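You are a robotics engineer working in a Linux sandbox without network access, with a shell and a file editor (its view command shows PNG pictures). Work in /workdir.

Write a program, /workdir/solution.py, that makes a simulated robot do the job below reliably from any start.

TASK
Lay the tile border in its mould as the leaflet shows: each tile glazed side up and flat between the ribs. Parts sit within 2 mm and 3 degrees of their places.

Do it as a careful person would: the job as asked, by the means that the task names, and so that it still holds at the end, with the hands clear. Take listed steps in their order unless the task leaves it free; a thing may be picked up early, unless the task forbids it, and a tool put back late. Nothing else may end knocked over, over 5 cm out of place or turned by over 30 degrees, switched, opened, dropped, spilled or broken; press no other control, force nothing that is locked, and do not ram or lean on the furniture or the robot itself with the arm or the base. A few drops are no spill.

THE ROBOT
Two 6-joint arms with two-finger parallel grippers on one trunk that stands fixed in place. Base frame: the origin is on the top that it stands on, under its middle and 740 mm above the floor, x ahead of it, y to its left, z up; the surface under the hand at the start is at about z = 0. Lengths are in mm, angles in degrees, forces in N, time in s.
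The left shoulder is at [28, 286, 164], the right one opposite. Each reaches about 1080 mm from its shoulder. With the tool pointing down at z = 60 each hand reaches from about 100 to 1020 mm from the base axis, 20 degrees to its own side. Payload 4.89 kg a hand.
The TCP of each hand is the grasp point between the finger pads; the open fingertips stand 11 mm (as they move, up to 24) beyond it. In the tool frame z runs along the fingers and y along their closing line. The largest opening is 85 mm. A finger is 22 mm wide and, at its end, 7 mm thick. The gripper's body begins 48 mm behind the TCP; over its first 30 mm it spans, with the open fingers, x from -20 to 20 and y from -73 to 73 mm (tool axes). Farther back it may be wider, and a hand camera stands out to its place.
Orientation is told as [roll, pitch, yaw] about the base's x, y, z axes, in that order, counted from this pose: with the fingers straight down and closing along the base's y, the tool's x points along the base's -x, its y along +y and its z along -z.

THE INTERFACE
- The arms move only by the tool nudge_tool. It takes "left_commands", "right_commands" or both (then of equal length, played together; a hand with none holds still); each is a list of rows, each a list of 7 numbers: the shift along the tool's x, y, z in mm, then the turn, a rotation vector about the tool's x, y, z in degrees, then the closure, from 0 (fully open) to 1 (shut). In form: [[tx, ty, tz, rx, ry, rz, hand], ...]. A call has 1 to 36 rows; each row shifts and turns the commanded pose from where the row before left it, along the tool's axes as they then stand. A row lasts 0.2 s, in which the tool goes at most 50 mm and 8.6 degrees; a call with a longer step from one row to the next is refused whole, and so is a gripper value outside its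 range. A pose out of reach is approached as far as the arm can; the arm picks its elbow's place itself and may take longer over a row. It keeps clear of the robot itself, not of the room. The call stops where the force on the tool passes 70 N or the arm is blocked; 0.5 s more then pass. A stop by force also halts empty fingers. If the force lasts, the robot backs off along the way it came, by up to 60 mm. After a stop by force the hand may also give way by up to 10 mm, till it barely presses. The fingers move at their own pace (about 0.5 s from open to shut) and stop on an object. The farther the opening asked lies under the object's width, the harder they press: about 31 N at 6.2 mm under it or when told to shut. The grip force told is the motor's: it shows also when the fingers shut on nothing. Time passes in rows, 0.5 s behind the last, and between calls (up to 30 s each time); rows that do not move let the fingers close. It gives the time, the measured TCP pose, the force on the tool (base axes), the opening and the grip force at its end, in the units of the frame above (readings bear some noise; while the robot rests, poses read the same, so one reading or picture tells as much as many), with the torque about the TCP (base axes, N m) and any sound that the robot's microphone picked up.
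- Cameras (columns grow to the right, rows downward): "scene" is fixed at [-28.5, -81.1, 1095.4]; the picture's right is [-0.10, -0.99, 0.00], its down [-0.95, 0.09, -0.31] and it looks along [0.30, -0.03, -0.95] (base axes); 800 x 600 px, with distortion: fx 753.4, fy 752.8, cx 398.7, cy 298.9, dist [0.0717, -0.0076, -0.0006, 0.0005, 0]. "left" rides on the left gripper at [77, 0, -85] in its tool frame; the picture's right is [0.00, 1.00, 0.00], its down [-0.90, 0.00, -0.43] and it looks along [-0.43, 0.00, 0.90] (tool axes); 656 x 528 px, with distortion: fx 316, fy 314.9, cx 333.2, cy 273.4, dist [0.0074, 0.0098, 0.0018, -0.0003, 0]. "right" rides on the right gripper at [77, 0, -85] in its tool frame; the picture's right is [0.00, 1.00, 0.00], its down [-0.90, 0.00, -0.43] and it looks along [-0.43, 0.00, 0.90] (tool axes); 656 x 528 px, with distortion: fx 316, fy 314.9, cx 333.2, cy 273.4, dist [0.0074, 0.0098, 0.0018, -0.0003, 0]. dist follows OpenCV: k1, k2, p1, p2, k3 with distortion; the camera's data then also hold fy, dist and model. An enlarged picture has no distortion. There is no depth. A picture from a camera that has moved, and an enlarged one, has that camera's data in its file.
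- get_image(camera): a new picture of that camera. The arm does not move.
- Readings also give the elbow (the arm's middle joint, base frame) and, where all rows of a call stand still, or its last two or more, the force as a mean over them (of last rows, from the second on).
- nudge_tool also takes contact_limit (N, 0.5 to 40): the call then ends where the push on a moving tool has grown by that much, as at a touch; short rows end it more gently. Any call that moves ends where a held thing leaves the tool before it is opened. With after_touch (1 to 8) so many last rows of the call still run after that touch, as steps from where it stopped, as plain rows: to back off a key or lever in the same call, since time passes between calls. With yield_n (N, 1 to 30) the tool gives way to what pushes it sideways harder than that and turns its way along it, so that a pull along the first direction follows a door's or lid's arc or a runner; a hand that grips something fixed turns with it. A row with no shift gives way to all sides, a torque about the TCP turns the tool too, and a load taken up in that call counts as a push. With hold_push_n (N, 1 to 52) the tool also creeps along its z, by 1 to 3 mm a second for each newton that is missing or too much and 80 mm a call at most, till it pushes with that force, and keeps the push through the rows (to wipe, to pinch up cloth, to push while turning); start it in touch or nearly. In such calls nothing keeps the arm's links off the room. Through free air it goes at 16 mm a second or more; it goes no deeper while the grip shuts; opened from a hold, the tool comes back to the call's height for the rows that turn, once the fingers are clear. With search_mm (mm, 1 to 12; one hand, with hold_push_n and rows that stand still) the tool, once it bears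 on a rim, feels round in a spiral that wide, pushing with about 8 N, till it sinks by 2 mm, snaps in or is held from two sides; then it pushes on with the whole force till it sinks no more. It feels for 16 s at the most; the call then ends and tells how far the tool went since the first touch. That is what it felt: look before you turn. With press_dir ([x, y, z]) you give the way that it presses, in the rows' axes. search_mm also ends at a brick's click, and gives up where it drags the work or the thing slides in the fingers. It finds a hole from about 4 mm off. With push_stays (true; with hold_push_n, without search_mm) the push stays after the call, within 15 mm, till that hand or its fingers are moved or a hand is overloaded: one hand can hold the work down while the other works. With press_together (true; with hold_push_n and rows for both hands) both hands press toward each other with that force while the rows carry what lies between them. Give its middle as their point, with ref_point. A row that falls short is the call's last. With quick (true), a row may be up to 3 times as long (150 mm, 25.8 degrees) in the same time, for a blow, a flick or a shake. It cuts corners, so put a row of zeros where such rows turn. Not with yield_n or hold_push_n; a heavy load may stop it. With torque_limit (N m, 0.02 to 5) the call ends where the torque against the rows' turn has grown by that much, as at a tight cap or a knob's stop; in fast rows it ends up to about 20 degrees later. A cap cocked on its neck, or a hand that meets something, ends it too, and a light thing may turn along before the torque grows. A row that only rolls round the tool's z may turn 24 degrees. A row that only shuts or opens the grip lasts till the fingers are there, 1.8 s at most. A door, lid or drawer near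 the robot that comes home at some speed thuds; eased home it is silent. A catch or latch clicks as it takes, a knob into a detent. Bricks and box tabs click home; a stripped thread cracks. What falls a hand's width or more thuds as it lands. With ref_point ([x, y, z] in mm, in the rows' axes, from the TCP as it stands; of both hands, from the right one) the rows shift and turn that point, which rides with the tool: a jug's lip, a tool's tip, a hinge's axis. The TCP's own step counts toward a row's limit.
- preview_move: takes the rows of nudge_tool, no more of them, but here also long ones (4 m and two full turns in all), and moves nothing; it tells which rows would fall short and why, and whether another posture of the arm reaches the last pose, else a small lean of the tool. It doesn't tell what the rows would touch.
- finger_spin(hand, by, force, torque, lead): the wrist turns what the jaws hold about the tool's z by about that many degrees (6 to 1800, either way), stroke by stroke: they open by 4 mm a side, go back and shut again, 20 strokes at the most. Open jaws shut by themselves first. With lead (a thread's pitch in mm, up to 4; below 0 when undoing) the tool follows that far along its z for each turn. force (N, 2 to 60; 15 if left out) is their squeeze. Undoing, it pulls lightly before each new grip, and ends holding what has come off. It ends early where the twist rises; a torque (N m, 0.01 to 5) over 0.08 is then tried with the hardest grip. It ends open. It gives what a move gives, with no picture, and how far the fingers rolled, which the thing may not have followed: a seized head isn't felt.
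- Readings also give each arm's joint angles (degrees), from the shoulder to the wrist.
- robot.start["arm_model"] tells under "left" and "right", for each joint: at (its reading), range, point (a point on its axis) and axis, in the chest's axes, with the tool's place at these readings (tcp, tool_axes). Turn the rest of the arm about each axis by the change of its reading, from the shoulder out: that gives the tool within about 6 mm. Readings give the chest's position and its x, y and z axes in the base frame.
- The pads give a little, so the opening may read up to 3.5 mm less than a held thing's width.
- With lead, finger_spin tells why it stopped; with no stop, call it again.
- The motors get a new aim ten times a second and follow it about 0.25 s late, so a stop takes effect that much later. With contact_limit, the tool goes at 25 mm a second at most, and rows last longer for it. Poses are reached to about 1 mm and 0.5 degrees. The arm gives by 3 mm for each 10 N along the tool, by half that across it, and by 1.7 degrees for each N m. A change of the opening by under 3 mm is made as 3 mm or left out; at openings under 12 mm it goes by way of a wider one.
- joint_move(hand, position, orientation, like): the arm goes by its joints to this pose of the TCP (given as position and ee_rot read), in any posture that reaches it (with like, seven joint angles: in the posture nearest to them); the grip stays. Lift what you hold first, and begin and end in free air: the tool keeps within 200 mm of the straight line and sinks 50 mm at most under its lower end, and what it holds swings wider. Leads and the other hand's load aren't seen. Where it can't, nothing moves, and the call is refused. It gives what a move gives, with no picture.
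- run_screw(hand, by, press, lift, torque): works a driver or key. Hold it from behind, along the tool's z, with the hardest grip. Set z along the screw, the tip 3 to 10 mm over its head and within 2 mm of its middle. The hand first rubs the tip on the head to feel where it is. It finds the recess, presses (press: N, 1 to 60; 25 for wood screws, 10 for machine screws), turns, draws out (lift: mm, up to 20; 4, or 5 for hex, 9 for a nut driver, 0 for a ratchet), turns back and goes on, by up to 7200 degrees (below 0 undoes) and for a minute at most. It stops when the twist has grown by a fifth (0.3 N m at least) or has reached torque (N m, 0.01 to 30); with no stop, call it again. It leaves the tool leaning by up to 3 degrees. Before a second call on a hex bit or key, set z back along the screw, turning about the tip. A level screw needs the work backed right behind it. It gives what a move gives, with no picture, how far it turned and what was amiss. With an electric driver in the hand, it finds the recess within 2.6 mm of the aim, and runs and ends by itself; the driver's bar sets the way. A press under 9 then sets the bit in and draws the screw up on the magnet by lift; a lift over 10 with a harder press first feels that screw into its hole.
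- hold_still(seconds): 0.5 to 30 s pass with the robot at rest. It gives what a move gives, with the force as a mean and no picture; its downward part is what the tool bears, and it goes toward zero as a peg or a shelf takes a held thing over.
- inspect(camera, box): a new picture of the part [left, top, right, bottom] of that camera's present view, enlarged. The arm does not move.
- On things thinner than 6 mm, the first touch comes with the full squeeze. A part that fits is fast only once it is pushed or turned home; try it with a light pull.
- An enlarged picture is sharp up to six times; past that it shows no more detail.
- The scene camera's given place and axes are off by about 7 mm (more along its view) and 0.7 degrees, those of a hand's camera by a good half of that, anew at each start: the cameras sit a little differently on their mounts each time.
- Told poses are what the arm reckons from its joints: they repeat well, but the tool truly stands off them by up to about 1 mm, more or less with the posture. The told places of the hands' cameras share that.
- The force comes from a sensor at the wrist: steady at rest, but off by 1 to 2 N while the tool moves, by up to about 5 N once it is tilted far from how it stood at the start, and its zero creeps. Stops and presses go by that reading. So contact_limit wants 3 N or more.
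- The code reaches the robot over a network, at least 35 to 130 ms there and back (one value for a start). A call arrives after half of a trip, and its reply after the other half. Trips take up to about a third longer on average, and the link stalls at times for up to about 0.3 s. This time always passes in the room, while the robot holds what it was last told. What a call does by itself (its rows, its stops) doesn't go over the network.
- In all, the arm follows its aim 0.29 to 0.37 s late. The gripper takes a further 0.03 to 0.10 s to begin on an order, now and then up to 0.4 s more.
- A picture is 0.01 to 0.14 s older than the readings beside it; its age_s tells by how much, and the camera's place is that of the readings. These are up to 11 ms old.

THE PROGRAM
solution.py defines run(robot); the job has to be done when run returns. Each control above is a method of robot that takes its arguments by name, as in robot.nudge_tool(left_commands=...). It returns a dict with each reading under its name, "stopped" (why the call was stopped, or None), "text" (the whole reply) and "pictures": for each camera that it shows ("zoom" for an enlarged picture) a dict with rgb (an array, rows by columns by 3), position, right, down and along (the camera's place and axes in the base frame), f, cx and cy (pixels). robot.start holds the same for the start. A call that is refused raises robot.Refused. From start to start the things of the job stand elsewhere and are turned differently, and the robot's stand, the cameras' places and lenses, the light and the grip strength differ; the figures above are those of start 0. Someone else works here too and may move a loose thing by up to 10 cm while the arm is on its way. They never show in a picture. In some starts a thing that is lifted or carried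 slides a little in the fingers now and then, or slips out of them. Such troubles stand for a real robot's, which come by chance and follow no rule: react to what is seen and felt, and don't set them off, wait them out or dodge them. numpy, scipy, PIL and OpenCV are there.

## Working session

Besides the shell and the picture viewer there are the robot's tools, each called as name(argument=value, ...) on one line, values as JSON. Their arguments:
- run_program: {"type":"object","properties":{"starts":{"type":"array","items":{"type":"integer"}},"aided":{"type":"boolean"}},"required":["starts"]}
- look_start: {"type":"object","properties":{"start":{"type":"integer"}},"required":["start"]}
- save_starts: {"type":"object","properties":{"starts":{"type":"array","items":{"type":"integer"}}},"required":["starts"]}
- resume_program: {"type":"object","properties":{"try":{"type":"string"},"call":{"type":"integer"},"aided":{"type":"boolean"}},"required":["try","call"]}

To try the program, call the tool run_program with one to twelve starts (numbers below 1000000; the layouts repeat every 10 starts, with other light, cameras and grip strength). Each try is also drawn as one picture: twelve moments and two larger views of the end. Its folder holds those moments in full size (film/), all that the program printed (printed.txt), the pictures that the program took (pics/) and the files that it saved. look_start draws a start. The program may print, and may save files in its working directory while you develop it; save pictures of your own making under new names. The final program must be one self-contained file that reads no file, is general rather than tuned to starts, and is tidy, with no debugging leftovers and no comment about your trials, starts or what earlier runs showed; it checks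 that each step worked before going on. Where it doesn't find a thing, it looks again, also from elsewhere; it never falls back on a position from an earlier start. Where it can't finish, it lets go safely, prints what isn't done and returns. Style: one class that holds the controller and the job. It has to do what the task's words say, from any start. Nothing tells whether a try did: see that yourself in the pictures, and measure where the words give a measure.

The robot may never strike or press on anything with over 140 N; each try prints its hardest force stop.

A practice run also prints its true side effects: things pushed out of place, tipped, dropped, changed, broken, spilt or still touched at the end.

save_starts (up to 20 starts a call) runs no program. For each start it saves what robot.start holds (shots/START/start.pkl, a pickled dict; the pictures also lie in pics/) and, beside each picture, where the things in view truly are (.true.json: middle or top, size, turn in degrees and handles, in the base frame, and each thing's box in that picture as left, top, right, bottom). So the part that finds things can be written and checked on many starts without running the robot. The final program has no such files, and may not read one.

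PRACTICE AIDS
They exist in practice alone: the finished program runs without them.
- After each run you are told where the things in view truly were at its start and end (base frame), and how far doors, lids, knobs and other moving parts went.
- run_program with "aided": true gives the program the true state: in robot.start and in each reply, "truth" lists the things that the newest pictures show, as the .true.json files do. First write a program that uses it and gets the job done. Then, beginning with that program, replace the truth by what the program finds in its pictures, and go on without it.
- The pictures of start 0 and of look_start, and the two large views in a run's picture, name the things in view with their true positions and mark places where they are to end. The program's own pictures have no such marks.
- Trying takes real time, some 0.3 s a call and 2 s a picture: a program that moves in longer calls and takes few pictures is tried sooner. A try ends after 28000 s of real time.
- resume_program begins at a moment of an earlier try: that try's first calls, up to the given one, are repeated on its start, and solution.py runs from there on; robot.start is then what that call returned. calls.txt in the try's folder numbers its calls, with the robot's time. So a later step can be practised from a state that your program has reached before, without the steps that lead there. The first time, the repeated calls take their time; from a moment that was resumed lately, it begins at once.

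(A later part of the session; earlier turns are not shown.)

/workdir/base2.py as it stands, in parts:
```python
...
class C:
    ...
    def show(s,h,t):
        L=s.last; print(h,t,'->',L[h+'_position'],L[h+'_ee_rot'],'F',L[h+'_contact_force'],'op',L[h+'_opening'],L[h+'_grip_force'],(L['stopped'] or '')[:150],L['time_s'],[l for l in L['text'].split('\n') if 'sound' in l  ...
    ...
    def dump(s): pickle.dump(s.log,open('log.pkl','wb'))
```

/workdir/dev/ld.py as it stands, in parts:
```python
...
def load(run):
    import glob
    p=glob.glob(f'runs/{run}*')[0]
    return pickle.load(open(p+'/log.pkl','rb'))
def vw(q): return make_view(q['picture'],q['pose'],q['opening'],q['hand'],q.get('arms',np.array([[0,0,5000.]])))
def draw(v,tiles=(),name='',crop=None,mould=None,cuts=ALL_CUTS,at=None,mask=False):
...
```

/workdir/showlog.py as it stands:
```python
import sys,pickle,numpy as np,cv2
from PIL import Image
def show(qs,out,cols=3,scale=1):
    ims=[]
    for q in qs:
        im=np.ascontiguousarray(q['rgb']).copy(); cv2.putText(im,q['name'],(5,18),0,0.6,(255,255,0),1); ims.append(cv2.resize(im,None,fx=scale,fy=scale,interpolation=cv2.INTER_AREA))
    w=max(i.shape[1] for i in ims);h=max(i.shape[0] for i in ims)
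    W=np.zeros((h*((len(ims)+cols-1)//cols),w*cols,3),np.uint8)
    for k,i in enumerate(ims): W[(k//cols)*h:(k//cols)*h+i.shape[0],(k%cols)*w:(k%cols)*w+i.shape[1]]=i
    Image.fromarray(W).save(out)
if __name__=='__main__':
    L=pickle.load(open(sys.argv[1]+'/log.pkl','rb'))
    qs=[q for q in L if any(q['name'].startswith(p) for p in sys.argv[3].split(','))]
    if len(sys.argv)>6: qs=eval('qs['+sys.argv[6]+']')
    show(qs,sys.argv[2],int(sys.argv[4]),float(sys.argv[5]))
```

```bash
cd /workdir && grep -v '^   mv\|^   pic\|^   mould\|^# call' runs/010_start16/trace.txt | sed -n '/try_cell cell(yellow,52/,$p' | cut -c1-170 | head -75; sed -n '/CHAOS offset \[-3.3  0.6/,/try_cell/p' runs/010_start16/trace.txt | cut -c1-200
```

```text
> try_cell cell(yellow,52.0,-26.0) t 1079.4
> shift yellow49 [269.2 295.7  15. ] yaw -89.2 tilt 0.0 e0.73 c0.97 t 1086.4
> pick left yellow49 [269.2 295.7  15. ] yaw -89.2 tilt 0.0 e0.73 c0.97 grip(w49.0 d3 op66.0 sqFalse) t 1086.4
   fit yellow49 [268.5 294.4  15. ] yaw -89.9 tilt 0.0 e0.65 c1.00 d [-0.6 -1.3  0. ]
< pick [ 6.7 -0.  18.5]
> set_down left yellow49 [268.5 294.4  15. ] yaw -89.9 tilt 0.0 e0.73 c0.97 grip(w49.0 d3 op66.0 sqFalse) [305.5 273.4  34.1   0.  -15.   90.8] yellow49 [305.5 272.3  15.
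< carry True
< shift True
> try_cell cell(yellow,52.0,-26.0) t 1105.2
> lay left yellow49 [305.5 272.3  15. ] yaw -89.2 tilt 0.0 grip(w49.0 d3 op66.0 sqTrue) cell(yellow,52.0,-26.0) 89.90 t 1105.2
> pick left yellow49 [305.5 272.3  15. ] yaw -89.2 tilt 0.0 grip(w49.0 d3 op66.0 sqTrue) t 1105.2
   fit yellow49 [305.1 272.6  15. ] yaw -89.1 tilt 0.0 e0.70 c1.00 d [-0.4  0.3  0. ]
< pick [ 0.5  0.  18.5]
!!! CHAOS tumble at [294.2 227.2  76.7   0.1   0.   90.8] 58.15167877840971
> scan left [305.1 272.9] 220 True t 1120.4
> scan left [305.1 272.9] 300 True t 1120.4
> scan left [258.   20.1] 300 True t 1120.4
> scan left [258.  250.1] 300 True t 1120.4
> scan right [ 258.  -209.9] 300 True t 1120.4
   find 24 [('yellow', 49)] 0.0s
       TRUE {'name': 'square yellow tile', 'centre': [294.0, 208.0, 15.0], 'yaw': -89.0, 'tilt': 0, 'foot_top_z': [9.0, 21.0]}
> scan left [388.  170.1] 300 True t 1136.6
> scan right [ 388.  -129.9] 300 True t 1140.2
   find 25 [('yellow', 49)] 2.2s
       TRUE {'name': 'square yellow tile', 'centre': [294.0, 208.0, 15.0], 'yaw': -89.0, 'tilt': 0, 'foot_top_z': [9.0, 21.0]}
> scan left [298.  400.1] 300 True t 1153.4
> scan right [ 298.  -359.9] 300 True t 1159.3
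   find 26 [('yellow', 49)] 0.0s
       TRUE {'name': 'square yellow tile', 'centre': [294.0, 208.0, 15.0], 'yaw': -89.0, 'tilt': 0, 'foot_top_z': [9.0, 21.0]}
< carry False
> try_cell cell(yellow,52.0,-26.0) t 1172.9
> scan left [258.   20.1] 300 True t 1172.9
> scan left [258.  250.1] 300 True t 1177.1
> scan right [ 258.  -209.9] 300 True t 1177.1
   find 27 [('yellow', 49)] 0.0s
       TRUE {'name': 'square yellow tile', 'centre': [294.0, 208.0, 15.0], 'yaw': -89.0, 'tilt': 0, 'foot_top_z': [9.0, 21.0]}
> scan left [388.  170.1] 300 True t 1191.3
> scan right [ 388.  -129.9] 300 True t 1195.1
   find 28 [('yellow', 49)] 2.3s
       TRUE {'name': 'square yellow tile', 'centre': [294.0, 208.0, 15.0], 'yaw': -89.0, 'tilt': 0, 'foot_top_z': [9.0, 21.0]}
> scan left [298.  400.1] 300 True t 1208.8
> scan right [ 298.  -359.9] 300 True t 1214.5
   find 29 [('yellow', 49)] 0.0s
       TRUE {'name': 'square yellow tile', 'centre': [294.0, 208.0, 15.0], 'yaw': -89.0, 'tilt': 0, 'foot_top_z': [9.0, 21.0]}
> try_cell cell(yellow,52.0,-26.0) t 1228.4
> scan left [258.   20.1] 300 True t 1228.4
> scan left [258.  250.1] 300 True t 1232.4
> scan right [ 258.  -209.9] 300 True t 1232.4
   find 30 [('yellow', 49)] 0.0s
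       TRUE {'name': 'square yellow tile', 'centre': [294.0, 208.0, 15.0], 'yaw': -89.0, 'tilt': 0, 'foot_top_z': [9.0, 21.0]}
> scan left [388.  170.1] 300 True t 1246.9
> scan right [ 388.  -129.9] 300 True t 1250.5
   find 31 [('yellow', 49)] 2.3s
       TRUE {'name': 'square yellow tile', 'centre': [294.0, 208.0, 15.0], 'yaw': -89.0, 'tilt': 0, 'foot_top_z': [9.0, 21.0]}
> scan left [298.  400.1] 300 True t 1263.6
> scan right [ 298.  -359.9] 300 True t 1269.8
   find 32 [('yellow', 49)] 0.0s
       TRUE {'name': 'square yellow tile', 'centre': [294.0, 208.0, 15.0], 'yaw': -89.0, 'tilt': 0, 'foot_top_z': [9.0, 21.0]}
> try_cell cell(yellow,52.0,-26.0) t 1283.4
> scan left [258.   20.1] 300 True t 1283.4
> scan left [258.  250.1] 300 True t 1287.4
> scan right [ 258.  -209.9] 300 True t 1287.4
   find 33 [('yellow', 49)] 0.0s
       TRUE {'name': 'square yellow tile', 'centre': [294.0, 208.0, 15.0], 'yaw': -89.0, 'tilt': 0, 'foot_top_z': [9.0, 21.0]}
> scan left [388.  170.1] 300 True t 1302.0
> scan right [ 388.  -129.9] 300 True t 1305.6
   find 34 [('yellow', 49)] 2.3s
       TRUE {'name': 'square yellow tile', 'centre': [294.0, 208.0, 15.0], 'yaw': -89.0, 'tilt': 0, 'foot_top_z': [9.0, 21.0]}
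> scan left [298.  400.1] 300 True t 1318.6
> scan right [ 298.  -359.9] 300 True t 1324.8
   find 35 [('yellow', 49)] 0.0s
       TRUE {'name': 'square yellow tile', 'centre': [294.0, 208.0, 15.0], 'yaw': -89.0, 'tilt': 0, 'foot_top_z': [9.0, 21.0]}
> try_cell cell(yellow,52.0,-26.0) t 1338.2
> scan left [258.   20.1] 300 True t 1338.2
> scan left [258.  250.1] 300 True t 1342.4
!!! CHAOS offset [-3.3  0.6 -0. ]
   mould fit([258.1  19.8  19.  -90.2] 0.95 n37) d [-0.3 -0.4  0.   0. ]
   mv l [229.4  98.2  54.8   0.    0.   89.8] err [-0.2  0.6 -0.   0.2  0.  -0.1] op 48.7 F [-0.2, 0.5, 0.3] [4] 
   mv l [229.4  98.2  41.8   0.    0.   89.8] err [ 0.   0.4  8.1  0.2  0.  -0.1] op 48.7 F [0.2, 0.7, 0.5] [4] the force on the tool changed by as much as w
   mv l [229.5  98.6  49.9   0.2   0.   89.7] err [ 0.2 -0.4  0.8  0.   0.   0. ] op 57.1 F [-0.1, 0.7, 0.9]  
> seat left cell(brown,-78.0,-26.0) brown49 [232.3  97.9  25. ] yaw -90.2 tilt 0.0 89.82 t 699.2
   mv l [232.3  97.9  62.9   0.    0.   89.8] err [ 0.   0.3  0.4  0.2  0.  -0.1] op 57.1 F [-0.5, 0.4, 0.7]  
   mv l [232.3  98.   63.1   0.1   0.   89.8] err [-0.1 -0.   0.1 -0.3  0.   0.2] op 24.0 F [-0.7, 0.6, 0.5]  
   mv l [232.3  97.9  49.9   0.    0.   89.8] err [ 0.2 -0.2  8.2 -0.1  0.   0.2] op 24.0 F [-0.5, 0.5, 2.0] [4] the force on the tool changed by as much as w
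   mv l [232.6  97.7  58.1  -0.1   0.   90. ] err [0. 0. 0. 0. 0. 0.] op 24.5 F [-0.7, 1.0, 4.5] [6] 
< touch 34.20
   mv l [232.3  97.9  58.1   0.    0.   89.8] err [ 0.5  0.2 -0.1 -0.2 -0.1  0.2] op 24.0 F [0.3, 1.8, 4.7] [5] 
   mv l [232.3  97.9  58.1   0.    0.   89.8] err [ 0.3  0.9 -3.4  0.   0.1 -0.2] op 24.0 F [0.8, 2.2, 4.3] [5] 
   mv l [232.4  98.4  65.    0.    0.   89.7] err [-0.7 -0.4 -1.4 -0.1  0.2 -0. ] op 24.0 F [-0.2, 0.1, 0.6]  
   mv l [232.3  97.9  95.    0.    0.   89.8] err [-0.2  0.  -0.8  0.   0.2 -0.1] op 66.5 F [-0.2, 0.5, 0.4]  
   pic 84
# call 873
> try_cell cell(red,-39.0,-26.0) t 717.9
```

```bash
cd /workdir && sed -n '/CHAOS tumble at \[294.2/,/t 1172.9/p' runs/010_start16/trace.txt | cut -c1-200 | head -60; ls runs/010_start16; tail -5 runs/010_start16/trace.txt | cut -c1-200
```

```text
!!! CHAOS tumble at [294.2 227.2  76.7   0.1   0.   90.8] 58.15167877840971
   mv l [293.9 242.5  76.2   0.1  58.2  90.8] err [ 0.  -1.6  0.2 -0.1 -4.7  0. ] op 48.7 F [0.0, -0.3, 0.1]  
   mv l [293.9 241.2  76.3   0.   53.9  90.8] err [ 0.  -0.3  0.1 -0.  -0.4  0. ] op 60.0 F [-0.2, -0.4, 0.6]  
   mv l [294.2 227.2 100.    0.1   0.   90.8] err [ -0.4  13.8 -22.   -0.1  53.5   0. ] op 60.0 F [0.0, -0.2, 0.8]  
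   mv l [294.  240.6  93.3   0.   53.1  90.8] err [ -0.2   0.3 -15.2  -0.    0.4   0. ] op 60.0 F [0.2, -0.3, 0.9]  
   mv l [293.9 240.8  78.4   0.   53.3  90.8] err [-0.1  0.2 -0.4 -0.   0.2  0. ] op 40.1 F [0.1, -0.3, 0.6]  
> scan left [305.1 272.9] 220 True t 1120.4
> scan left [305.1 272.9] 300 True t 1120.4
> scan left [258.   20.1] 300 True t 1120.4
> scan left [258.  250.1] 300 True t 1120.4
> scan right [ 258.  -209.9] 300 True t 1120.4
   mv l [400. 330. 330.   0.   0.   0.] err [-106.1  -89.1 -249.1    0.    53.5   90.8] op 40.1 F [0.1, -0.2, 0.7]  
   mv r [ 261.  -249.6  224.1    0.   -15.    94.5] err [ 0.1  0.1  0.6 -0.1  0.  -0.2] op 85.2 F [-0.1, 0.5, 0.4]  
   pic 126
   mv r [ 290.6 -207.3  225.4    0.     5.     4.5] err [ 0.5  0.   0.3 -0.2  0.1  0. ] op 85.2 F [-0.6, 0.0, 0.9]  
   pic 127
   mv r [ 254.9 -170.2  224.1    0.   -15.   -85.5] err [-0.3  0.2  0.3  0.2  0.2  0.1] op 85.2 F [-0.2, 0.2, 1.3]  
   pic 128
   find 24 [('yellow', 49)] 0.0s
       TRUE {'name': 'square yellow tile', 'centre': [294.0, 208.0, 15.0], 'yaw': -89.0, 'tilt': 0, 'foot_top_z': [9.0, 21.0]}
> scan left [388.  170.1] 300 True t 1136.6
   mv r [ 400. -330.  330.    0.    0.    0.] err [-0.7 -0.5  0.3 -0.2  0.1 -0.1] op 85.2 F [-0.5, 0.8, 0.4]  
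> scan right [ 388.  -129.9] 300 True t 1140.2
   mv l [400. 330. 330.   0.   0.   0.] err [-106.1  -89.1 -249.1    0.    53.5   90.8] op 40.1 F [0.3, -0.3, 0.8]  
   mv r [ 391.1 -169.6  224.1    0.   -15.    94.5] err [-0.3  0.5  0.3  0.   0.2 -0. ] op 85.2 F [-0.1, 0.6, 0.1]  
   pic 129
   mv r [ 420.6 -127.3  225.4    0.     5.     4.5] err [0.5 0.1 0.  0.1 0.1 0.2] op 85.2 F [-0.8, 0.7, 1.0]  
   pic 130
   mv r [384.8 -90.2 224.1   0.  -15.  -85.5] err [ 0.5 -0.3 -0.3  0.1  0.1  0.1] op 85.2 F [-0.4, 0.3, 1.1]  
   pic 131
   find 25 [('yellow', 49)] 2.2s
       TRUE {'name': 'square yellow tile', 'centre': [294.0, 208.0, 15.0], 'yaw': -89.0, 'tilt': 0, 'foot_top_z': [9.0, 21.0]}
> scan left [298.  400.1] 300 True t 1153.4
   mv r [ 400. -330.  330.    0.    0.    0.] err [-0.5 -0.6 -0.2  0.  -0.1 -0.1] op 85.2 F [-0.4, 0.8, 0.2]  
> scan right [ 298.  -359.9] 300 True t 1159.3
   mv l [400. 330. 330.   0.   0.   0.] err [-106.1  -89.1 -249.1    0.    53.5   90.8] op 40.1 F [0.1, -0.3, 0.6]  
   mv r [ 291.9 -399.2  224.1    0.   -15.    81.2] err [-0.3  0.1 -0.5 -0.1  0.  -0.1] op 85.2 F [-0.4, 1.5, 0.7]  
   pic 132
   mv r [ 330.3 -364.9  225.4    0.     5.    -8.8] err [-0.7 -0.1 -0.1 -0.2  0.  -0. ] op 85.2 F [-0.1, 0.4, 0.2]  
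   pic 133
   mv r [ 304.  -320.5  224.1    0.   -15.   -98.8] err [ 0.2 -0.1 -0.  -0.1  0.2  0.1] op 85.2 F [-0.6, 0.6, 1.1]  
   pic 134
   find 26 [('yellow', 49)] 0.0s
       TRUE {'name': 'square yellow tile', 'centre': [294.0, 208.0, 15.0], 'yaw': -89.0, 'tilt': 0, 'foot_top_z': [9.0, 21.0]}
< carry False
# call 1741
> try_cell cell(yellow,52.0,-26.0) t 1172.9
calls.txt
film
film.png
log.pkl
pics
printed.txt
solution.py
states.pkl
trace.txt
   share red 0.89
   share red 0.79
   share yellow 0.71
   share yellow 0.76
   mv r [ 400. -330.  330.    0.    0.    0.] err [0.  0.7 0.1 0.4 0.1 0.1] op 85.2 F [0.2, 2.0, -0.4]  
```

```bash
cd /workdir && python - <<'EOF'
import pickle
L,F=pickle.load(open('runs/010_start16/log.pkl','rb'))
pickle.dump((L[:140],F[:24]),open('runs/010_start16/log.pkl','wb'))
EOF
rm -rf runs/010_start16/pics; for r in 13 14 16 18 19 11; do echo == $r; grep -v '^   mv\|^   pic\|^   mould\|^# call' runs/010_start$r/trace.txt | awk '/CHAOS (drop|tumble)/{n=6} n>0{ if ($0 ~ /CHAOS|^       /) print; n--}' | sed "s/'name': //;s/'foot_top_z.*//" | cut -c1-130 | head -30; done
```

```text
== 13
!!! CHAOS drop at [290.9 146.   62.3  -0.1   0.1  80.6]
       yellow49 [289.9 146.4  29. ] yaw 78.5 tilt 0.4 e0.73 c1.00
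       TRUE {'square yellow tile', 'centre': [290.0, 146.0, 29.0], 'yaw': -101.0, 'tilt': 0, 
!!! CHAOS drop at [285.2  50.2  61.7   0.   -0.   86. ]
       red23 [288.7  46.2  27.4] yaw 85.2 tilt 5.0 e0.69 c1.00
       TRUE {'narrow red tile', 'centre': [289.0, 46.0, 27.0], 'yaw': 85.0, 'tilt': 6, 
!!! CHAOS drop at [282.9  -9.7  62.5   0.    0.   87.6]
       brown23 [284.6 -15.9  27.5] yaw 87.8 tilt 0.7 e0.62 c1.00
       TRUE {'narrow brown tile', 'centre': [285.0, -16.0, 29.0], 'yaw': -92.0, 'tilt': 0, 
!!! CHAOS drop at [ 308.8 -160.8   62.4    0.    -0.    87.8]
       red23 [ 305.1 -140.3   15. ] yaw -88.0 tilt 0.0 e0.65 c1.00
       TRUE {'narrow red tile', 'centre': [305.0, -140.0, 15.0], 'yaw': -88.0, 'tilt': 0, 
!!! CHAOS drop at [224.3  16.5  62.8  -0.    0.   87.6]
       black23 [ 205.5 -130.    15. ] yaw 87.7 tilt 0.0 e0.57 c0.84
       TRUE {'narrow black tile', 'centre': [206.0, -130.0, 15.0], 'yaw': -93.0, 'tilt': 0, 
!!! CHAOS drop at [239.7  99.7  62.4  -0.1   0.   90.7]
       green23 [242.  116.9  36.7] yaw 91.8 tilt 1.8 e0.61 c0.74
       TRUE {'narrow green tile', 'centre': [242.0, 117.0, 37.0], 'yaw': -89.0, 'tilt': 0, 
!!! CHAOS drop at [ 257.7 -175.1   62.2    0.     0.    87.7]
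       yellow23 [ 260.7 -180.4   15. ] yaw 89.1 tilt 0.0 e0.71 c1.00
       TRUE {'narrow yellow tile', 'centre': [260.0, -181.0, 15.0], 'yaw': -91.0, 'tilt': 0, 
== 14
!!! CHAOS drop at [292.9 -57.6  62.4   0.   -0.   88.8]
       brown23 [302.1 -67.1  24.6] yaw 90.1 tilt 26.7 e0.54 c0.94
       TRUE {'narrow brown tile', 'centre': [303.0, -66.0, 26.0], 'yaw': -90.0, 'tilt': 27, 
!!! CHAOS drop at [230.8 230.4  63.9  -0.  -25.   88.8]
       black49 [227.3 237.8  15. ] yaw -1.4 tilt 0.0 e0.51 c0.81
       TRUE {'square black tile', 'centre': [225.0, 238.0, 15.0], 'yaw': -91.0, 'tilt': 0, 
!!! CHAOS drop at [207.3  53.3  62.3   0.    0.   88.8]
       green23 [206.2  42.3  29. ] yaw 88.5 tilt 0.4 e0.67 c1.00
       TRUE {'narrow green tile', 'centre': [206.0, 43.0, 29.0], 'yaw': -91.0, 'tilt': 0, 
!!! CHAOS drop at [223.5  94.3  62.2  -0.    0.   88.8]
       brown49 [235.2 105.9  36.6] yaw 87.4 tilt 1.3 e0.57 c1.00
       TRUE {'square brown tile', 'centre': [235.0, 107.0, 37.0], 'yaw': -92.0, 'tilt': 0, 
!!! CHAOS drop at [218.3  13.8  62.    0.    0.   88.8]
       black23 [218.6  28.7  30.5] yaw -89.3 tilt 40.2 e0.50 c0.43
       TRUE {'narrow black tile', 'centre': [218.0, 8.0, 28.0], 'yaw': -87.0, 'tilt': 13, 
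!!! CHAOS drop at [231.5  13.1  62.4   0.    0.   88.8]
       yellow49 [235.5  34.1  37.6] yaw -91.6 tilt 1.0 e0.66 c0.98
       TRUE {'square yellow tile', 'centre': [236.0, 35.0, 37.0], 'yaw': -92.0, 'tilt': 0, 
!!! CHAOS drop at [ 248.6 -166.8   61.8    0.     0.    89.1]
       yellow23 [ 250.6 -166.9   15. ] yaw -91.1 tilt 0.0 e0.67 c1.00
       TRUE {'narrow yellow tile', 'centre': [250.0, -166.0, 15.0], 'yaw': -91.0, 'tilt': 0, 
== 16
!!! CHAOS drop at [295.8 152.   62.4   0.   -0.   89.9]
       yellow49 [300.1 166.7  22.9] yaw 3.9 tilt 19.1 e0.73 c1.00
       TRUE {'square yellow tile', 'centre': [300.0, 167.0, 23.0], 'yaw': -86.0, 'tilt': 20, 
!!! CHAOS drop at [280.  -73.4  62.1   0.   -0.   89.9]
       green23 [275.7 -93.7  26.8] yaw -89.1 tilt 4.1 e0.68 c1.00
       TRUE {'narrow green tile', 'centre': [276.0, -93.0, 27.0], 'yaw': -89.0, 'tilt': 6, 
!!! CHAOS drop at [266.4 219.   63.9   0.   25.   16.6]
       black49 [260.9 222.9  15. ] yaw -74.7 tilt 0.0 e0.57 c0.96
       TRUE {'square black tile', 'centre': [261.0, 223.0, 15.0], 'yaw': -165.0, 'tilt': 0, 
!!! CHAOS tumble at [ 190.8 -115.6   67.4    0.     0.    89.4] 65.81531910562728
       green23 [ 168.6 -154.2   25.4] yaw 13.4 tilt 62.3 e0.43 c0.79
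       TRUE {'narrow green tile', 'centre': [165.0, -154.0, 21.0], 'yaw': -166.0, 'tilt': 90, 
!!! CHAOS drop at [232.2 -17.3  64.3  -0.    0.   90. ]
       black23 [232.7 -31.8  24.6] yaw 91.7 tilt 0.8 e0.54 c0.70
       TRUE {'narrow black tile', 'centre': [233.0, -32.0, 25.0], 'yaw': -88.0, 'tilt': 0, 
!!! CHAOS tumble at [294.2 227.2  76.7   0.1   0.   90.8] 58.15167877840971
== 18
!!! CHAOS drop at [ 301.5 -129.6   62.1   -0.    -0.    87.3]
       red23 [ 299.  -138.3   15. ] yaw 90.1 tilt 0.0 e0.66 c1.00
       TRUE {'narrow red tile', 'centre': [299.0, -139.0, 15.0], 'yaw': -90.0, 'tilt': 0, 
!!! CHAOS drop at [269.1 -83.8  62.7   0.    0.   86.1]
       green23 [264.5 -96.4  26.7] yaw 86.6 tilt 5.1 e0.67 c1.00
       TRUE {'narrow green tile', 'centre': [264.0, -97.0, 27.0], 'yaw': -93.0, 'tilt': 6, 
!!! CHAOS drop at [199.4 -18.7  62.6  -0.    0.   87.2]
       green23 [194.  -33.   27.7] yaw 86.8 tilt 10.8 e0.64 c0.79
       TRUE {'narrow green tile', 'centre': [194.0, -34.0, 28.0], 'yaw': -93.0, 'tilt': 11, 
!!! CHAOS drop at [ 229.2 -140.9   62.3   -0.1    0.1   87.3]
       red23 [ 229.6 -142.4   15. ] yaw -91.7 tilt 0.0 e0.67 c1.00
       TRUE {'narrow red tile', 'centre': [229.0, -143.0, 15.0], 'yaw': -92.0, 'tilt': 0, 
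== 19
!!! CHAOS tumble at [331.4 231.2  67.1  -0.    0.   92.4] 55.96072431126248
       yellow49 [323.8 218.3  22.5] yaw -88.9 tilt 12.7 e0.67 c0.93
       TRUE {'square yellow tile', 'centre': [324.0, 218.0, 22.0], 'yaw': -91.0, 'tilt': 12, 
!!! CHAOS drop at [312.5 -97.1  62.   -0.   -0.1  92.2]
       brown23 [ 323.7 -101.    23.4] yaw -86.8 tilt 26.7 e0.58 c0.96
       TRUE {'narrow brown tile', 'centre': [323.0, -101.0, 24.0], 'yaw': -88.0, 'tilt': 25, 
!!! CHAOS drop at [283.8 -97.3  62.7  -0.    0.   92.2]
       green23 [ 282.8 -106.4   28.5] yaw -86.5 tilt 0.7 e0.67 c1.00
       TRUE {'narrow green tile', 'centre': [283.0, -107.0, 29.0], 'yaw': -87.0, 'tilt': 0, 
!!! CHAOS drop at [206.6 213.5  63.2  -0.  -15.   92.2]
       black49 [197.6 222.4  15. ] yaw 91.7 tilt 0.0 e0.59 c0.80
       TRUE {'square black tile', 'centre': [198.0, 222.0, 15.0], 'yaw': -89.0, 'tilt': 0, 
!!! CHAOS tumble at [337.8 164.5  67.5  -0.1   0.   55. ] 66.81160285069112
       brown49 [326.1 147.1  15. ] yaw -34.4 tilt 0.0 e0.61 c1.00
       TRUE {'square brown tile', 'centre': [326.0, 147.0, 15.0], 'yaw': -124.0, 'tilt': 0, 
!!! CHAOS tumble at [ 268.5 -214.4   67.4   -0.1    0.1   92.5] 64.9679030502251
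       red23 [ 268.7 -225.5   15. ] yaw -86.4 tilt 0.0 e0.65 c1.00
       TRUE {'narrow red tile', 'centre': [269.0, -226.0, 15.0], 'yaw': -87.0, 'tilt': 0, 
!!! CHAOS drop at [ 225.8 -280.6   63.4   -0.    35.    92.3]
       red23 [ 223.5 -288.2   15. ] yaw -88.2 tilt 0.0 e0.69 c1.00
       TRUE {'narrow red tile', 'centre': [224.0, -289.0, 15.0], 'yaw': -88.0, 'tilt': 0, 
== 11
!!! CHAOS drop at [295.8 -17.4  62.3  -0.1   0.   88.1]
       red23 [309.4 -27.4  24.2] yaw -91.8 tilt 25.8 e0.61 c1.00
       TRUE {'narrow red tile', 'centre': [310.0, -27.0, 25.0], 'yaw': -92.0, 'tilt': 27, 
!!! CHAOS drop at [307.9 -72.2  62.2  -0.    0.   49.1]
       brown23 [314.2 -73.1  21.5] yaw 43.2 tilt 20.4 e0.56 c0.99
       TRUE {'narrow brown tile', 'centre': [315.0, -73.0, 23.0], 'yaw': -133.0, 'tilt': 21, 
!!! CHAOS drop at [231.4 235.4  64.1  -0.1 -25.   88.1]
       black49 [233.5 238.4  15. ] yaw 92.0 tilt 0.0 e0.51 c0.84
       TRUE {'square black tile', 'centre': [232.0, 238.0, 15.0], 'yaw': -88.0, 'tilt': 0, 
!!! CHAOS drop at [218.9 -26.3  61.9  -0.   -0.   88.2]
       black23 [216.5 -38.6  26.1] yaw 90.0 tilt 2.5 e0.50 c0.55
       TRUE {'narrow black tile', 'centre': [216.0, -39.0, 27.0], 'yaw': -90.0, 'tilt': 5, 
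!!! CHAOS drop at [262.1 116.2  62.7  -0.1   0.   88.2]
       yellow49 [263.9 126.   37. ] yaw 87.8 tilt 1.1 e0.67 c0.47
       TRUE {'square yellow tile', 'centre': [264.0, 126.0, 37.0], 'yaw': -92.0, 'tilt': 0, 
!!! CHAOS drop at [ 221.6 -184.4   63.9   -0.    25.    88.3]
       red23 [ 219.  -190.2   15. ] yaw 88.9 tilt 0.0 e0.65 c1.00
       TRUE {'narrow red tile', 'centre': [219.0, -190.0, 15.0], 'yaw': -91.0, 'tilt': 0, 
```

```bash
cd /workdir && cat > dev/crops.py <<'EOF'
from ld import *
out=[]
for s in sys.argv[1:]:
    run,k=s.split(':'); L,FN=load(run); ids,a=pickle.loads(FN[int(k)])
    T=[t for i in ids for t in L[i]['truth'] if any(t['name']==('square ' if w>30 else 'narrow ')+g+' tile' for g,w in a[0]) and all(np.linalg.norm(k.centre-t['centre'])>4 for k in a[3])]
    for i in ids:
        d=draw(vw(L[i]),crop=130,at=T[0]['centre'],name=s[4:]); d['rgb']=cv2.resize(d['rgb'],None,fx=2.4,fy=2.4,interpolation=cv2.INTER_CUBIC); out.append(d)
showlog.show(out,'my/a.png',6,1)
EOF
python dev/crops.py 010_start16:6 010_start16:7
```

```text
(no output)
```

View /workdir/my/a.png

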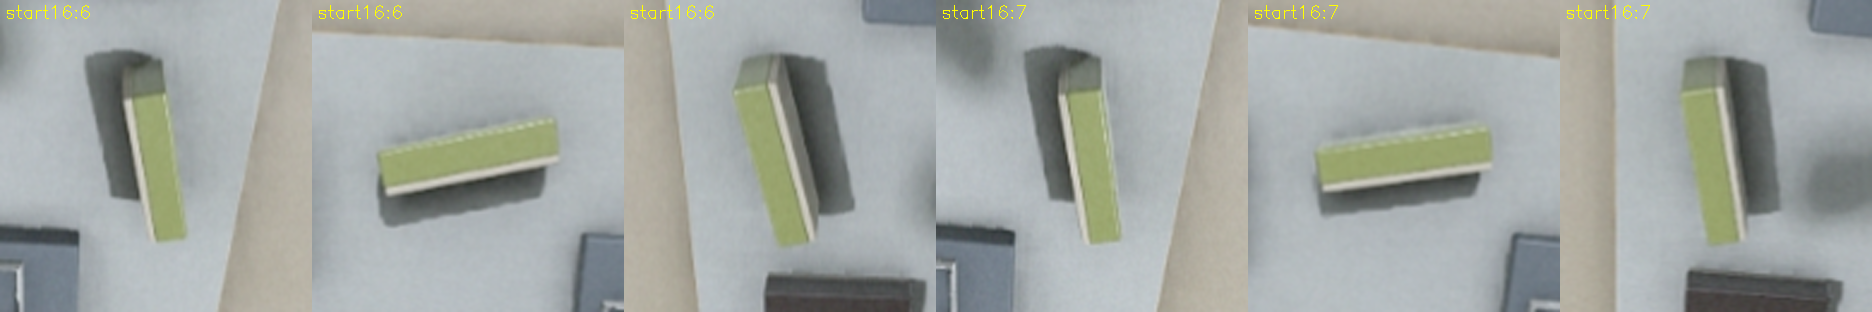

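```bash
cd /workdir && f(){ grep -v '^   mv\|^   pic\|^   mould\|^# call\|^> pick\|^< pick \[\|^< carry True\|^< see_held [a-z]*[0-9]\|^< shift True' runs/010_start$1/trace.txt | sed "s/'name': //;s/'foot_top_z.*//" | cut -c1-150; }; f 14 | sed -n '/CHAOS drop at \[218.3/,/try_cell cell(green,13/p'; for r in 13 14 18 19 11; do echo == $r;  f $r | grep -A3 'CHAOS offset\|see_held None\|shift False' | grep -v '^> try\|^> lay\|^--\|^> seat' ; done
```

```text
!!! CHAOS drop at [218.3  13.8  62.    0.    0.   88.8]
> scan right [217.2 -18.9] 220 True t 566.5
   find 6 [('black', 23)] 16.1s
       black23 [218.6  28.7  30.5] yaw -89.3 tilt 40.2 e0.50 c0.43
       TRUE {'narrow black tile', 'centre': [218.0, 8.0, 28.0], 'yaw': -87.0, 'tilt': 13, 
< carry False
> try_cell cell(black,-13.0,-26.0) t 575.9
> shift black23 [218.6  28.7  30.5] yaw -89.3 tilt 40.2 e0.50 c0.43 t 595.3
< shift False
> seat left cell(black,-13.0,-26.0) black23 [218.6  28.7  30.5] yaw -89.3 tilt 40.2 e0.50 c0.43 88.82 t 599.1
< touch None
> scan left [219.1  26.7] 220 True t 609.5
   find 7 [('black', 23)] 10.1s
       black23 [220.3   5.7  27.3] yaw -89.3 tilt 10.7 e0.44 c0.53
       TRUE {'narrow black tile', 'centre': [219.0, 6.0, 27.0], 'yaw': -89.0, 'tilt': 13, 
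> try_cell cell(black,-13.0,-26.0) t 619.6
> shift black23 [220.3   5.7  27.3] yaw -89.3 tilt 10.7 e0.44 c0.53 t 633.1
   fit black23 [218.5   5.   27.3] yaw -89.9 tilt 10.7 e0.56 c0.85 d [-1.8 -0.7  0. ]
> set_down right black23 [218.5   5.   27.3] yaw -89.9 tilt 10.7 e0.44 c0.53 grip(w23.0 d-1 op40.0 sqFalse) [ 217.1 -175.3   39.9    0.     2.5   46.2
> try_cell cell(black,-13.0,-26.0) t 653.7
> lay right black23 [ 216.4 -176.1   15. ] yaw -43.8 tilt 0.0 grip(w49.0 d3 op66.0 sqTrue) cell(black,-13.0,-26.0) 88.82 t 653.7
   fit black23 [ 216.1 -176.    15. ] yaw -43.7 tilt 0.0 e0.51 c1.00 d [-0.3  0.1  0. ]
   fit black23 [219.2  26.7  41.7] yaw 88.8 tilt 0.3 e0.57 c0.67 d [-0.  -0.8 -1.4]
> seat right cell(black,-13.0,-26.0) black23 [219.1  26.8  25. ] yaw -91.2 tilt 0.0 88.85 t 671.3
< touch 31.00
> try_cell cell(green,13.0,-26.0) t 679.5
== 13
!!! CHAOS offset [ 1.6 -3.6 -0. ]
< touch 35.00
!!! CHAOS offset [-1.4 -2.6 -0. ]
< touch 30.90
!!! CHAOS offset [ 0.8  4.7 -0. ]
< touch 34.90
== 14
!!! CHAOS offset [ 2.4 -3.3 -0. ]
< touch 35.30
!!! CHAOS offset [ 2.6  1.7 -0. ]
< touch 34.90
< shift False
< touch None
> scan left [219.1  26.7] 220 True t 609.5
== 18
!!! CHAOS offset [ 1.5 -2.  -0. ]
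< touch 31.00
!!! CHAOS offset [ 0.5  3.1 -0. ]
< touch 39.10
> scan left [280.7  43.8] 220 True t 195.3
!!! CHAOS offset [ 1.9  1.8 -0. ]
< touch 30.80
!!! CHAOS offset [-2.9  3.4 -0. ]
< touch 39.30
> scan left [230.8  98.9] 220 True t 575.7
!!! CHAOS offset [ 2.6  0.5 -0. ]
< touch 31.00
!!! CHAOS offset [ 3.6  2.1 -0. ]
< touch 35.20
!!! CHAOS offset [-3.7  2.7 -0. ]
< touch 34.90
> scan right [221.5 -96.3] 220 True t 931.6
== 19
!!! CHAOS offset [ 3.3 -0.7 -0. ]
< touch 33.90
> scan left [280.1  46. ] 220 True t 199.0
!!! CHAOS offset [ 4.3 -2.  -0. ]
< touch 34.00
> scan left [281.6   6.5] 220 True t 265.7
!!! CHAOS offset [-2.1 -4.  -0. ]
< touch 34.30
!!! CHAOS offset [-0.8  2.7 -0. ]
< touch 31.00
!!! CHAOS offset [ 2.4  2.3 -0. ]
< touch 33.90
!!! CHAOS offset [-3.7  0.1 -0. ]
< touch 34.10
!!! CHAOS offset [ 2.8 -0.4 -0. ]
< touch 34.00
> check_border t 881.8
== 11
!!! CHAOS offset [ 1.9 -4.3 -0. ]
< touch 35.20
> scan left [278.4 116. ] 220 True t 143.7
!!! CHAOS offset [ 0.8  4.9 -0. ]
< touch 38.50
> scan left [276.   37.9] 220 True t 282.1
!!! CHAOS offset [ 3.5 -0.2 -0. ]
< touch 34.20
!!! CHAOS offset [-0.9 -4.7 -0. ]
< touch 34.90
> scan right [272.9 -52.6] 220 True t 449.4
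!!! CHAOS offset [ 4.   0.7 -0. ]
< touch 34.10
!!! CHAOS offset [ 2.8 -1.  -0. ]
< touch 34.10
!!! CHAOS offset [-3.  -3.7 -0. ]
< touch 35.00
> scan right [222.7   1.2] 220 True t 830.0
!!! CHAOS offset [ 0.4  3.2 -0. ]
< touch 34.80
> scan right [ 219.  -103.4] 220 True t 1053.4
```

```bash
cd /workdir && f(){ grep -v '^   pic\|^   mould\|^# call\|^> pick\|^< pick \[\|^< carry True\|^< see_held [a-z]*[0-9]\|^< shift True\|^   fit\|^   find' runs/010_start$1/trace.txt | awk '!/^   mv/ || /\[5\]/' | sed "s/'name': //;s/'foot_top_z.*//" | cut -c1-130; }; f 18 | sed -n '/CHAOS offset \[-2.9  3.4/,/try_cell cell(red,-39/p;/CHAOS offset \[-3.7  2.7/,/check_b/p';  f 11 | sed -n '/CHAOS offset \[-3.  -3.7/,/try_cell cell(yellow,52/p;/CHAOS offset \[ 0.4  3.2/,/check_b/p'; f 19 | sed -n '/CHAOS offset \[ 3.3 -0.7/,/try_cell cell(green/p'
```

```text
!!! CHAOS offset [-2.9  3.4 -0. ]
> seat left cell(brown,-78.0,-26.0) brown49 [230.8  98.9  25. ] yaw -92.8 tilt 0.0 87.19 t 557.6
< touch 39.30
   mv l [230.8  98.9  63.3   0.    0.   87.2] err [ 0.2 -0.5 -0.7 -0.1  0.  -0.2] op 24.5 F [1.3, -0.8, 5.4] [5] 
   mv l [230.8  98.9  63.    0.    0.   87.2] err [-0.4  0.1 -1.6  0.  -0.1 -0.2] op 24.1 F [1.0, -0.4, 2.2] [5] 
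> scan left [230.8  98.9] 220 True t 575.7
       brown49 [232.3 116.   32.8] yaw -3.8 tilt 20.5 e0.59 c0.97
       TRUE {'square brown tile', 'centre': [232.0, 115.0, 33.0], 'yaw': -93.0, 'tilt': 21, 
> try_cell cell(brown,-78.0,-26.0) t 585.3
> shift brown49 [232.3 116.   32.8] yaw -3.8 tilt 20.5 e0.59 c0.97 t 585.3
> set_down left brown49 [232.2 115.5  32.8] yaw -2.8 tilt 20.5 e0.59 c0.97 grip(w49.0 d0 op66.0 sqFalse) [303.2 218.6  34.9   0.  
> try_cell cell(brown,-78.0,-26.0) t 611.2
> lay left brown49 [302.7 211.2  15. ] yaw -3.4 tilt 0.0 grip(w49.0 d3 op66.0 sqTrue) cell(brown,-78.0,-26.0) 87.19 t 611.2
> seat left cell(brown,-78.0,-26.0) brown49 [230.9  98.7  25. ] yaw -92.8 tilt 0.0 87.21 t 624.9
< touch 30.90
> try_cell cell(red,-39.0,-26.0) t 632.5
!!! CHAOS offset [-3.7  2.7 -0. ]
> seat right cell(yellow,117.0,-26.0) yellow23 [221.5 -96.3  25. ] yaw -92.8 tilt 0.0 87.17 t 913.4
< touch 34.90
   mv r [221.5 -96.3  58.9   0.    0.   87.2] err [ 0.6  1.2 -0.9 -0.1 -0.1  0. ] op 24.1 F [2.2, 1.2, 3.5] [5] 
   mv r [221.5 -96.3  58.4   0.    0.   87.2] err [ 0.2  0.2 -0.4 -0.1 -0.2  0. ] op 24.1 F [1.4, 2.1, 4.0] [5] 
> scan right [221.5 -96.3] 220 True t 931.6
       yellow23 [216.7 -96.   26.4] yaw 87.5 tilt 5.5 e0.74 c1.00
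       TRUE {'narrow yellow tile', 'centre': [216.0, -97.0, 27.0], 'yaw': -93.0, 'tilt': 5, 
> try_cell cell(yellow,117.0,-26.0) t 940.8
> seat right cell(yellow,117.0,-26.0) yellow23 [216.7 -96.   26.4] yaw 87.5 tilt 5.5 e0.74 c1.00 87.17 t 940.8
< touch 34.60
   mv r [221.5 -96.3  58.5   0.    0.   87.2] err [ 0.   0.3 -0.2  0.   0.1 -0.2] op 23.8 F [1.6, 0.8, 5.9] [5] 
   mv r [221.5 -96.3  58.4   0.    0.   87.2] err [-0.1  0.8 -3.5  0.   0.1 -0.2] op 23.8 F [1.0, 1.9, 3.9] [5] 
> check_border t 969.2
!!! CHAOS offset [-3.  -3.7 -0. ]
> seat left cell(green,13.0,-26.0) green23 [222.7   1.2  25. ] yaw -91.9 tilt 0.0 88.12 t 811.5
< touch 35.00
   mv l [222.7   1.2  58.9   0.    0.   88.1] err [ 0.2 -0.1 -0.6 -0.3 -0.1 -0.1] op 24.1 F [-0.3, 1.9, 4.5] [5] 
   mv l [222.7   1.2  58.6   0.    0.   88.1] err [ 0.   0.8 -0.8  0.1  0.1  0.2] op 24.1 F [0.0, 2.4, 5.0] [5] 
> scan right [222.7   1.2] 220 True t 830.0
       green23 [217.2   1.   27.5] yaw 88.7 tilt 4.9 e0.66 c1.00
       TRUE {'narrow green tile', 'centre': [217.0, 1.0, 27.0], 'yaw': -92.0, 'tilt': 5, 
> try_cell cell(green,13.0,-26.0) t 845.3
> seat right cell(green,13.0,-26.0) green23 [217.2   1.   27.5] yaw 88.7 tilt 4.9 e0.66 c1.00 88.12 t 845.3
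< touch 34.70
   mv r [222.7   1.2  58.7   0.    0.   88.1] err [ 0.4  0.7 -3.6 -0.1 -0.1  0.1] op 24.5 F [1.8, -0.5, 5.5] [5] 
> try_cell cell(yellow,52.0,-26.0) t 868.4
!!! CHAOS offset [ 0.4  3.2 -0. ]
> seat right cell(yellow,117.0,-26.0) yellow23 [ 219.  -103.4   25. ] yaw -91.9 tilt 0.0 88.05 t 1034.5
< touch 34.80
   mv r [ 219.  -103.4   58.8    0.     0.    88.1] err [ 0.3 -0.4  0.  -0.2  0.4  0. ] op 24.1 F [0.8, -2.2, 5.9] [5] 
   mv r [ 219.  -103.4   58.8    0.     0.    88.1] err [-0.   0.4 -2.2  0.  -0.1 -0.1] op 24.1 F [-0.5, -0.2, -0.4] [5] 
> scan right [ 219.  -103.4] 220 True t 1053.4
       yellow23 [ 220.  -102.8   24.9] yaw -91.8 tilt 1.1 e0.71 c0.99
       TRUE {'narrow yellow tile', 'centre': [220.0, -103.0, 25.0], 'yaw': -92.0, 'tilt': 0, 
> try_cell cell(yellow,117.0,-26.0) t 1063.2
> seat right cell(yellow,117.0,-26.0) yellow23 [ 220.  -102.8   24.9] yaw -91.8 tilt 1.1 e0.71 c0.99 88.05 t 1063.2
< touch 31.10
> check_border t 1080.1
!!! CHAOS offset [ 3.3 -0.7 -0. ]
> seat right cell(red,-65.0,26.0) red23 [280.1  46.   25. ] yaw -87.8 tilt 0.0 92.21 t 181.2
< touch 33.90
   mv r [280.1  46.   57.7   0.    0.   92.2] err [0.3 1.2 0.1 0.1 0.  0.1] op 24.1 F [-0.5, 0.9, 4.3] [5] 
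   mv r [280.1  46.   57.8   0.    0.   92.2] err [-0.3  0.3  0.  -0.1 -0.2 -0.4] op 24.1 F [0.1, 3.1, 4.6] [5] 
> scan left [280.1  46. ] 220 True t 199.0
       red23 [283.5  45.6  27.3] yaw -86.9 tilt 4.4 e0.71 c1.00
       TRUE {'narrow red tile', 'centre': [284.0, 45.0, 27.0], 'yaw': -87.0, 'tilt': 5, 
> try_cell cell(red,-65.0,26.0) t 213.0
> seat left cell(red,-65.0,26.0) red23 [283.5  45.6  27.3] yaw -86.9 tilt 4.4 e0.71 c1.00 92.21 t 213.0
< touch 34.20
   mv l [280.1  46.   58.3   0.    0.   92.2] err [ 0.2  0.6 -3.4 -0.2 -0.1 -0. ] op 24.1 F [0.9, 2.9, 5.8] [5] 
> try_cell cell(green,-26.0,26.0) t 234.4
```

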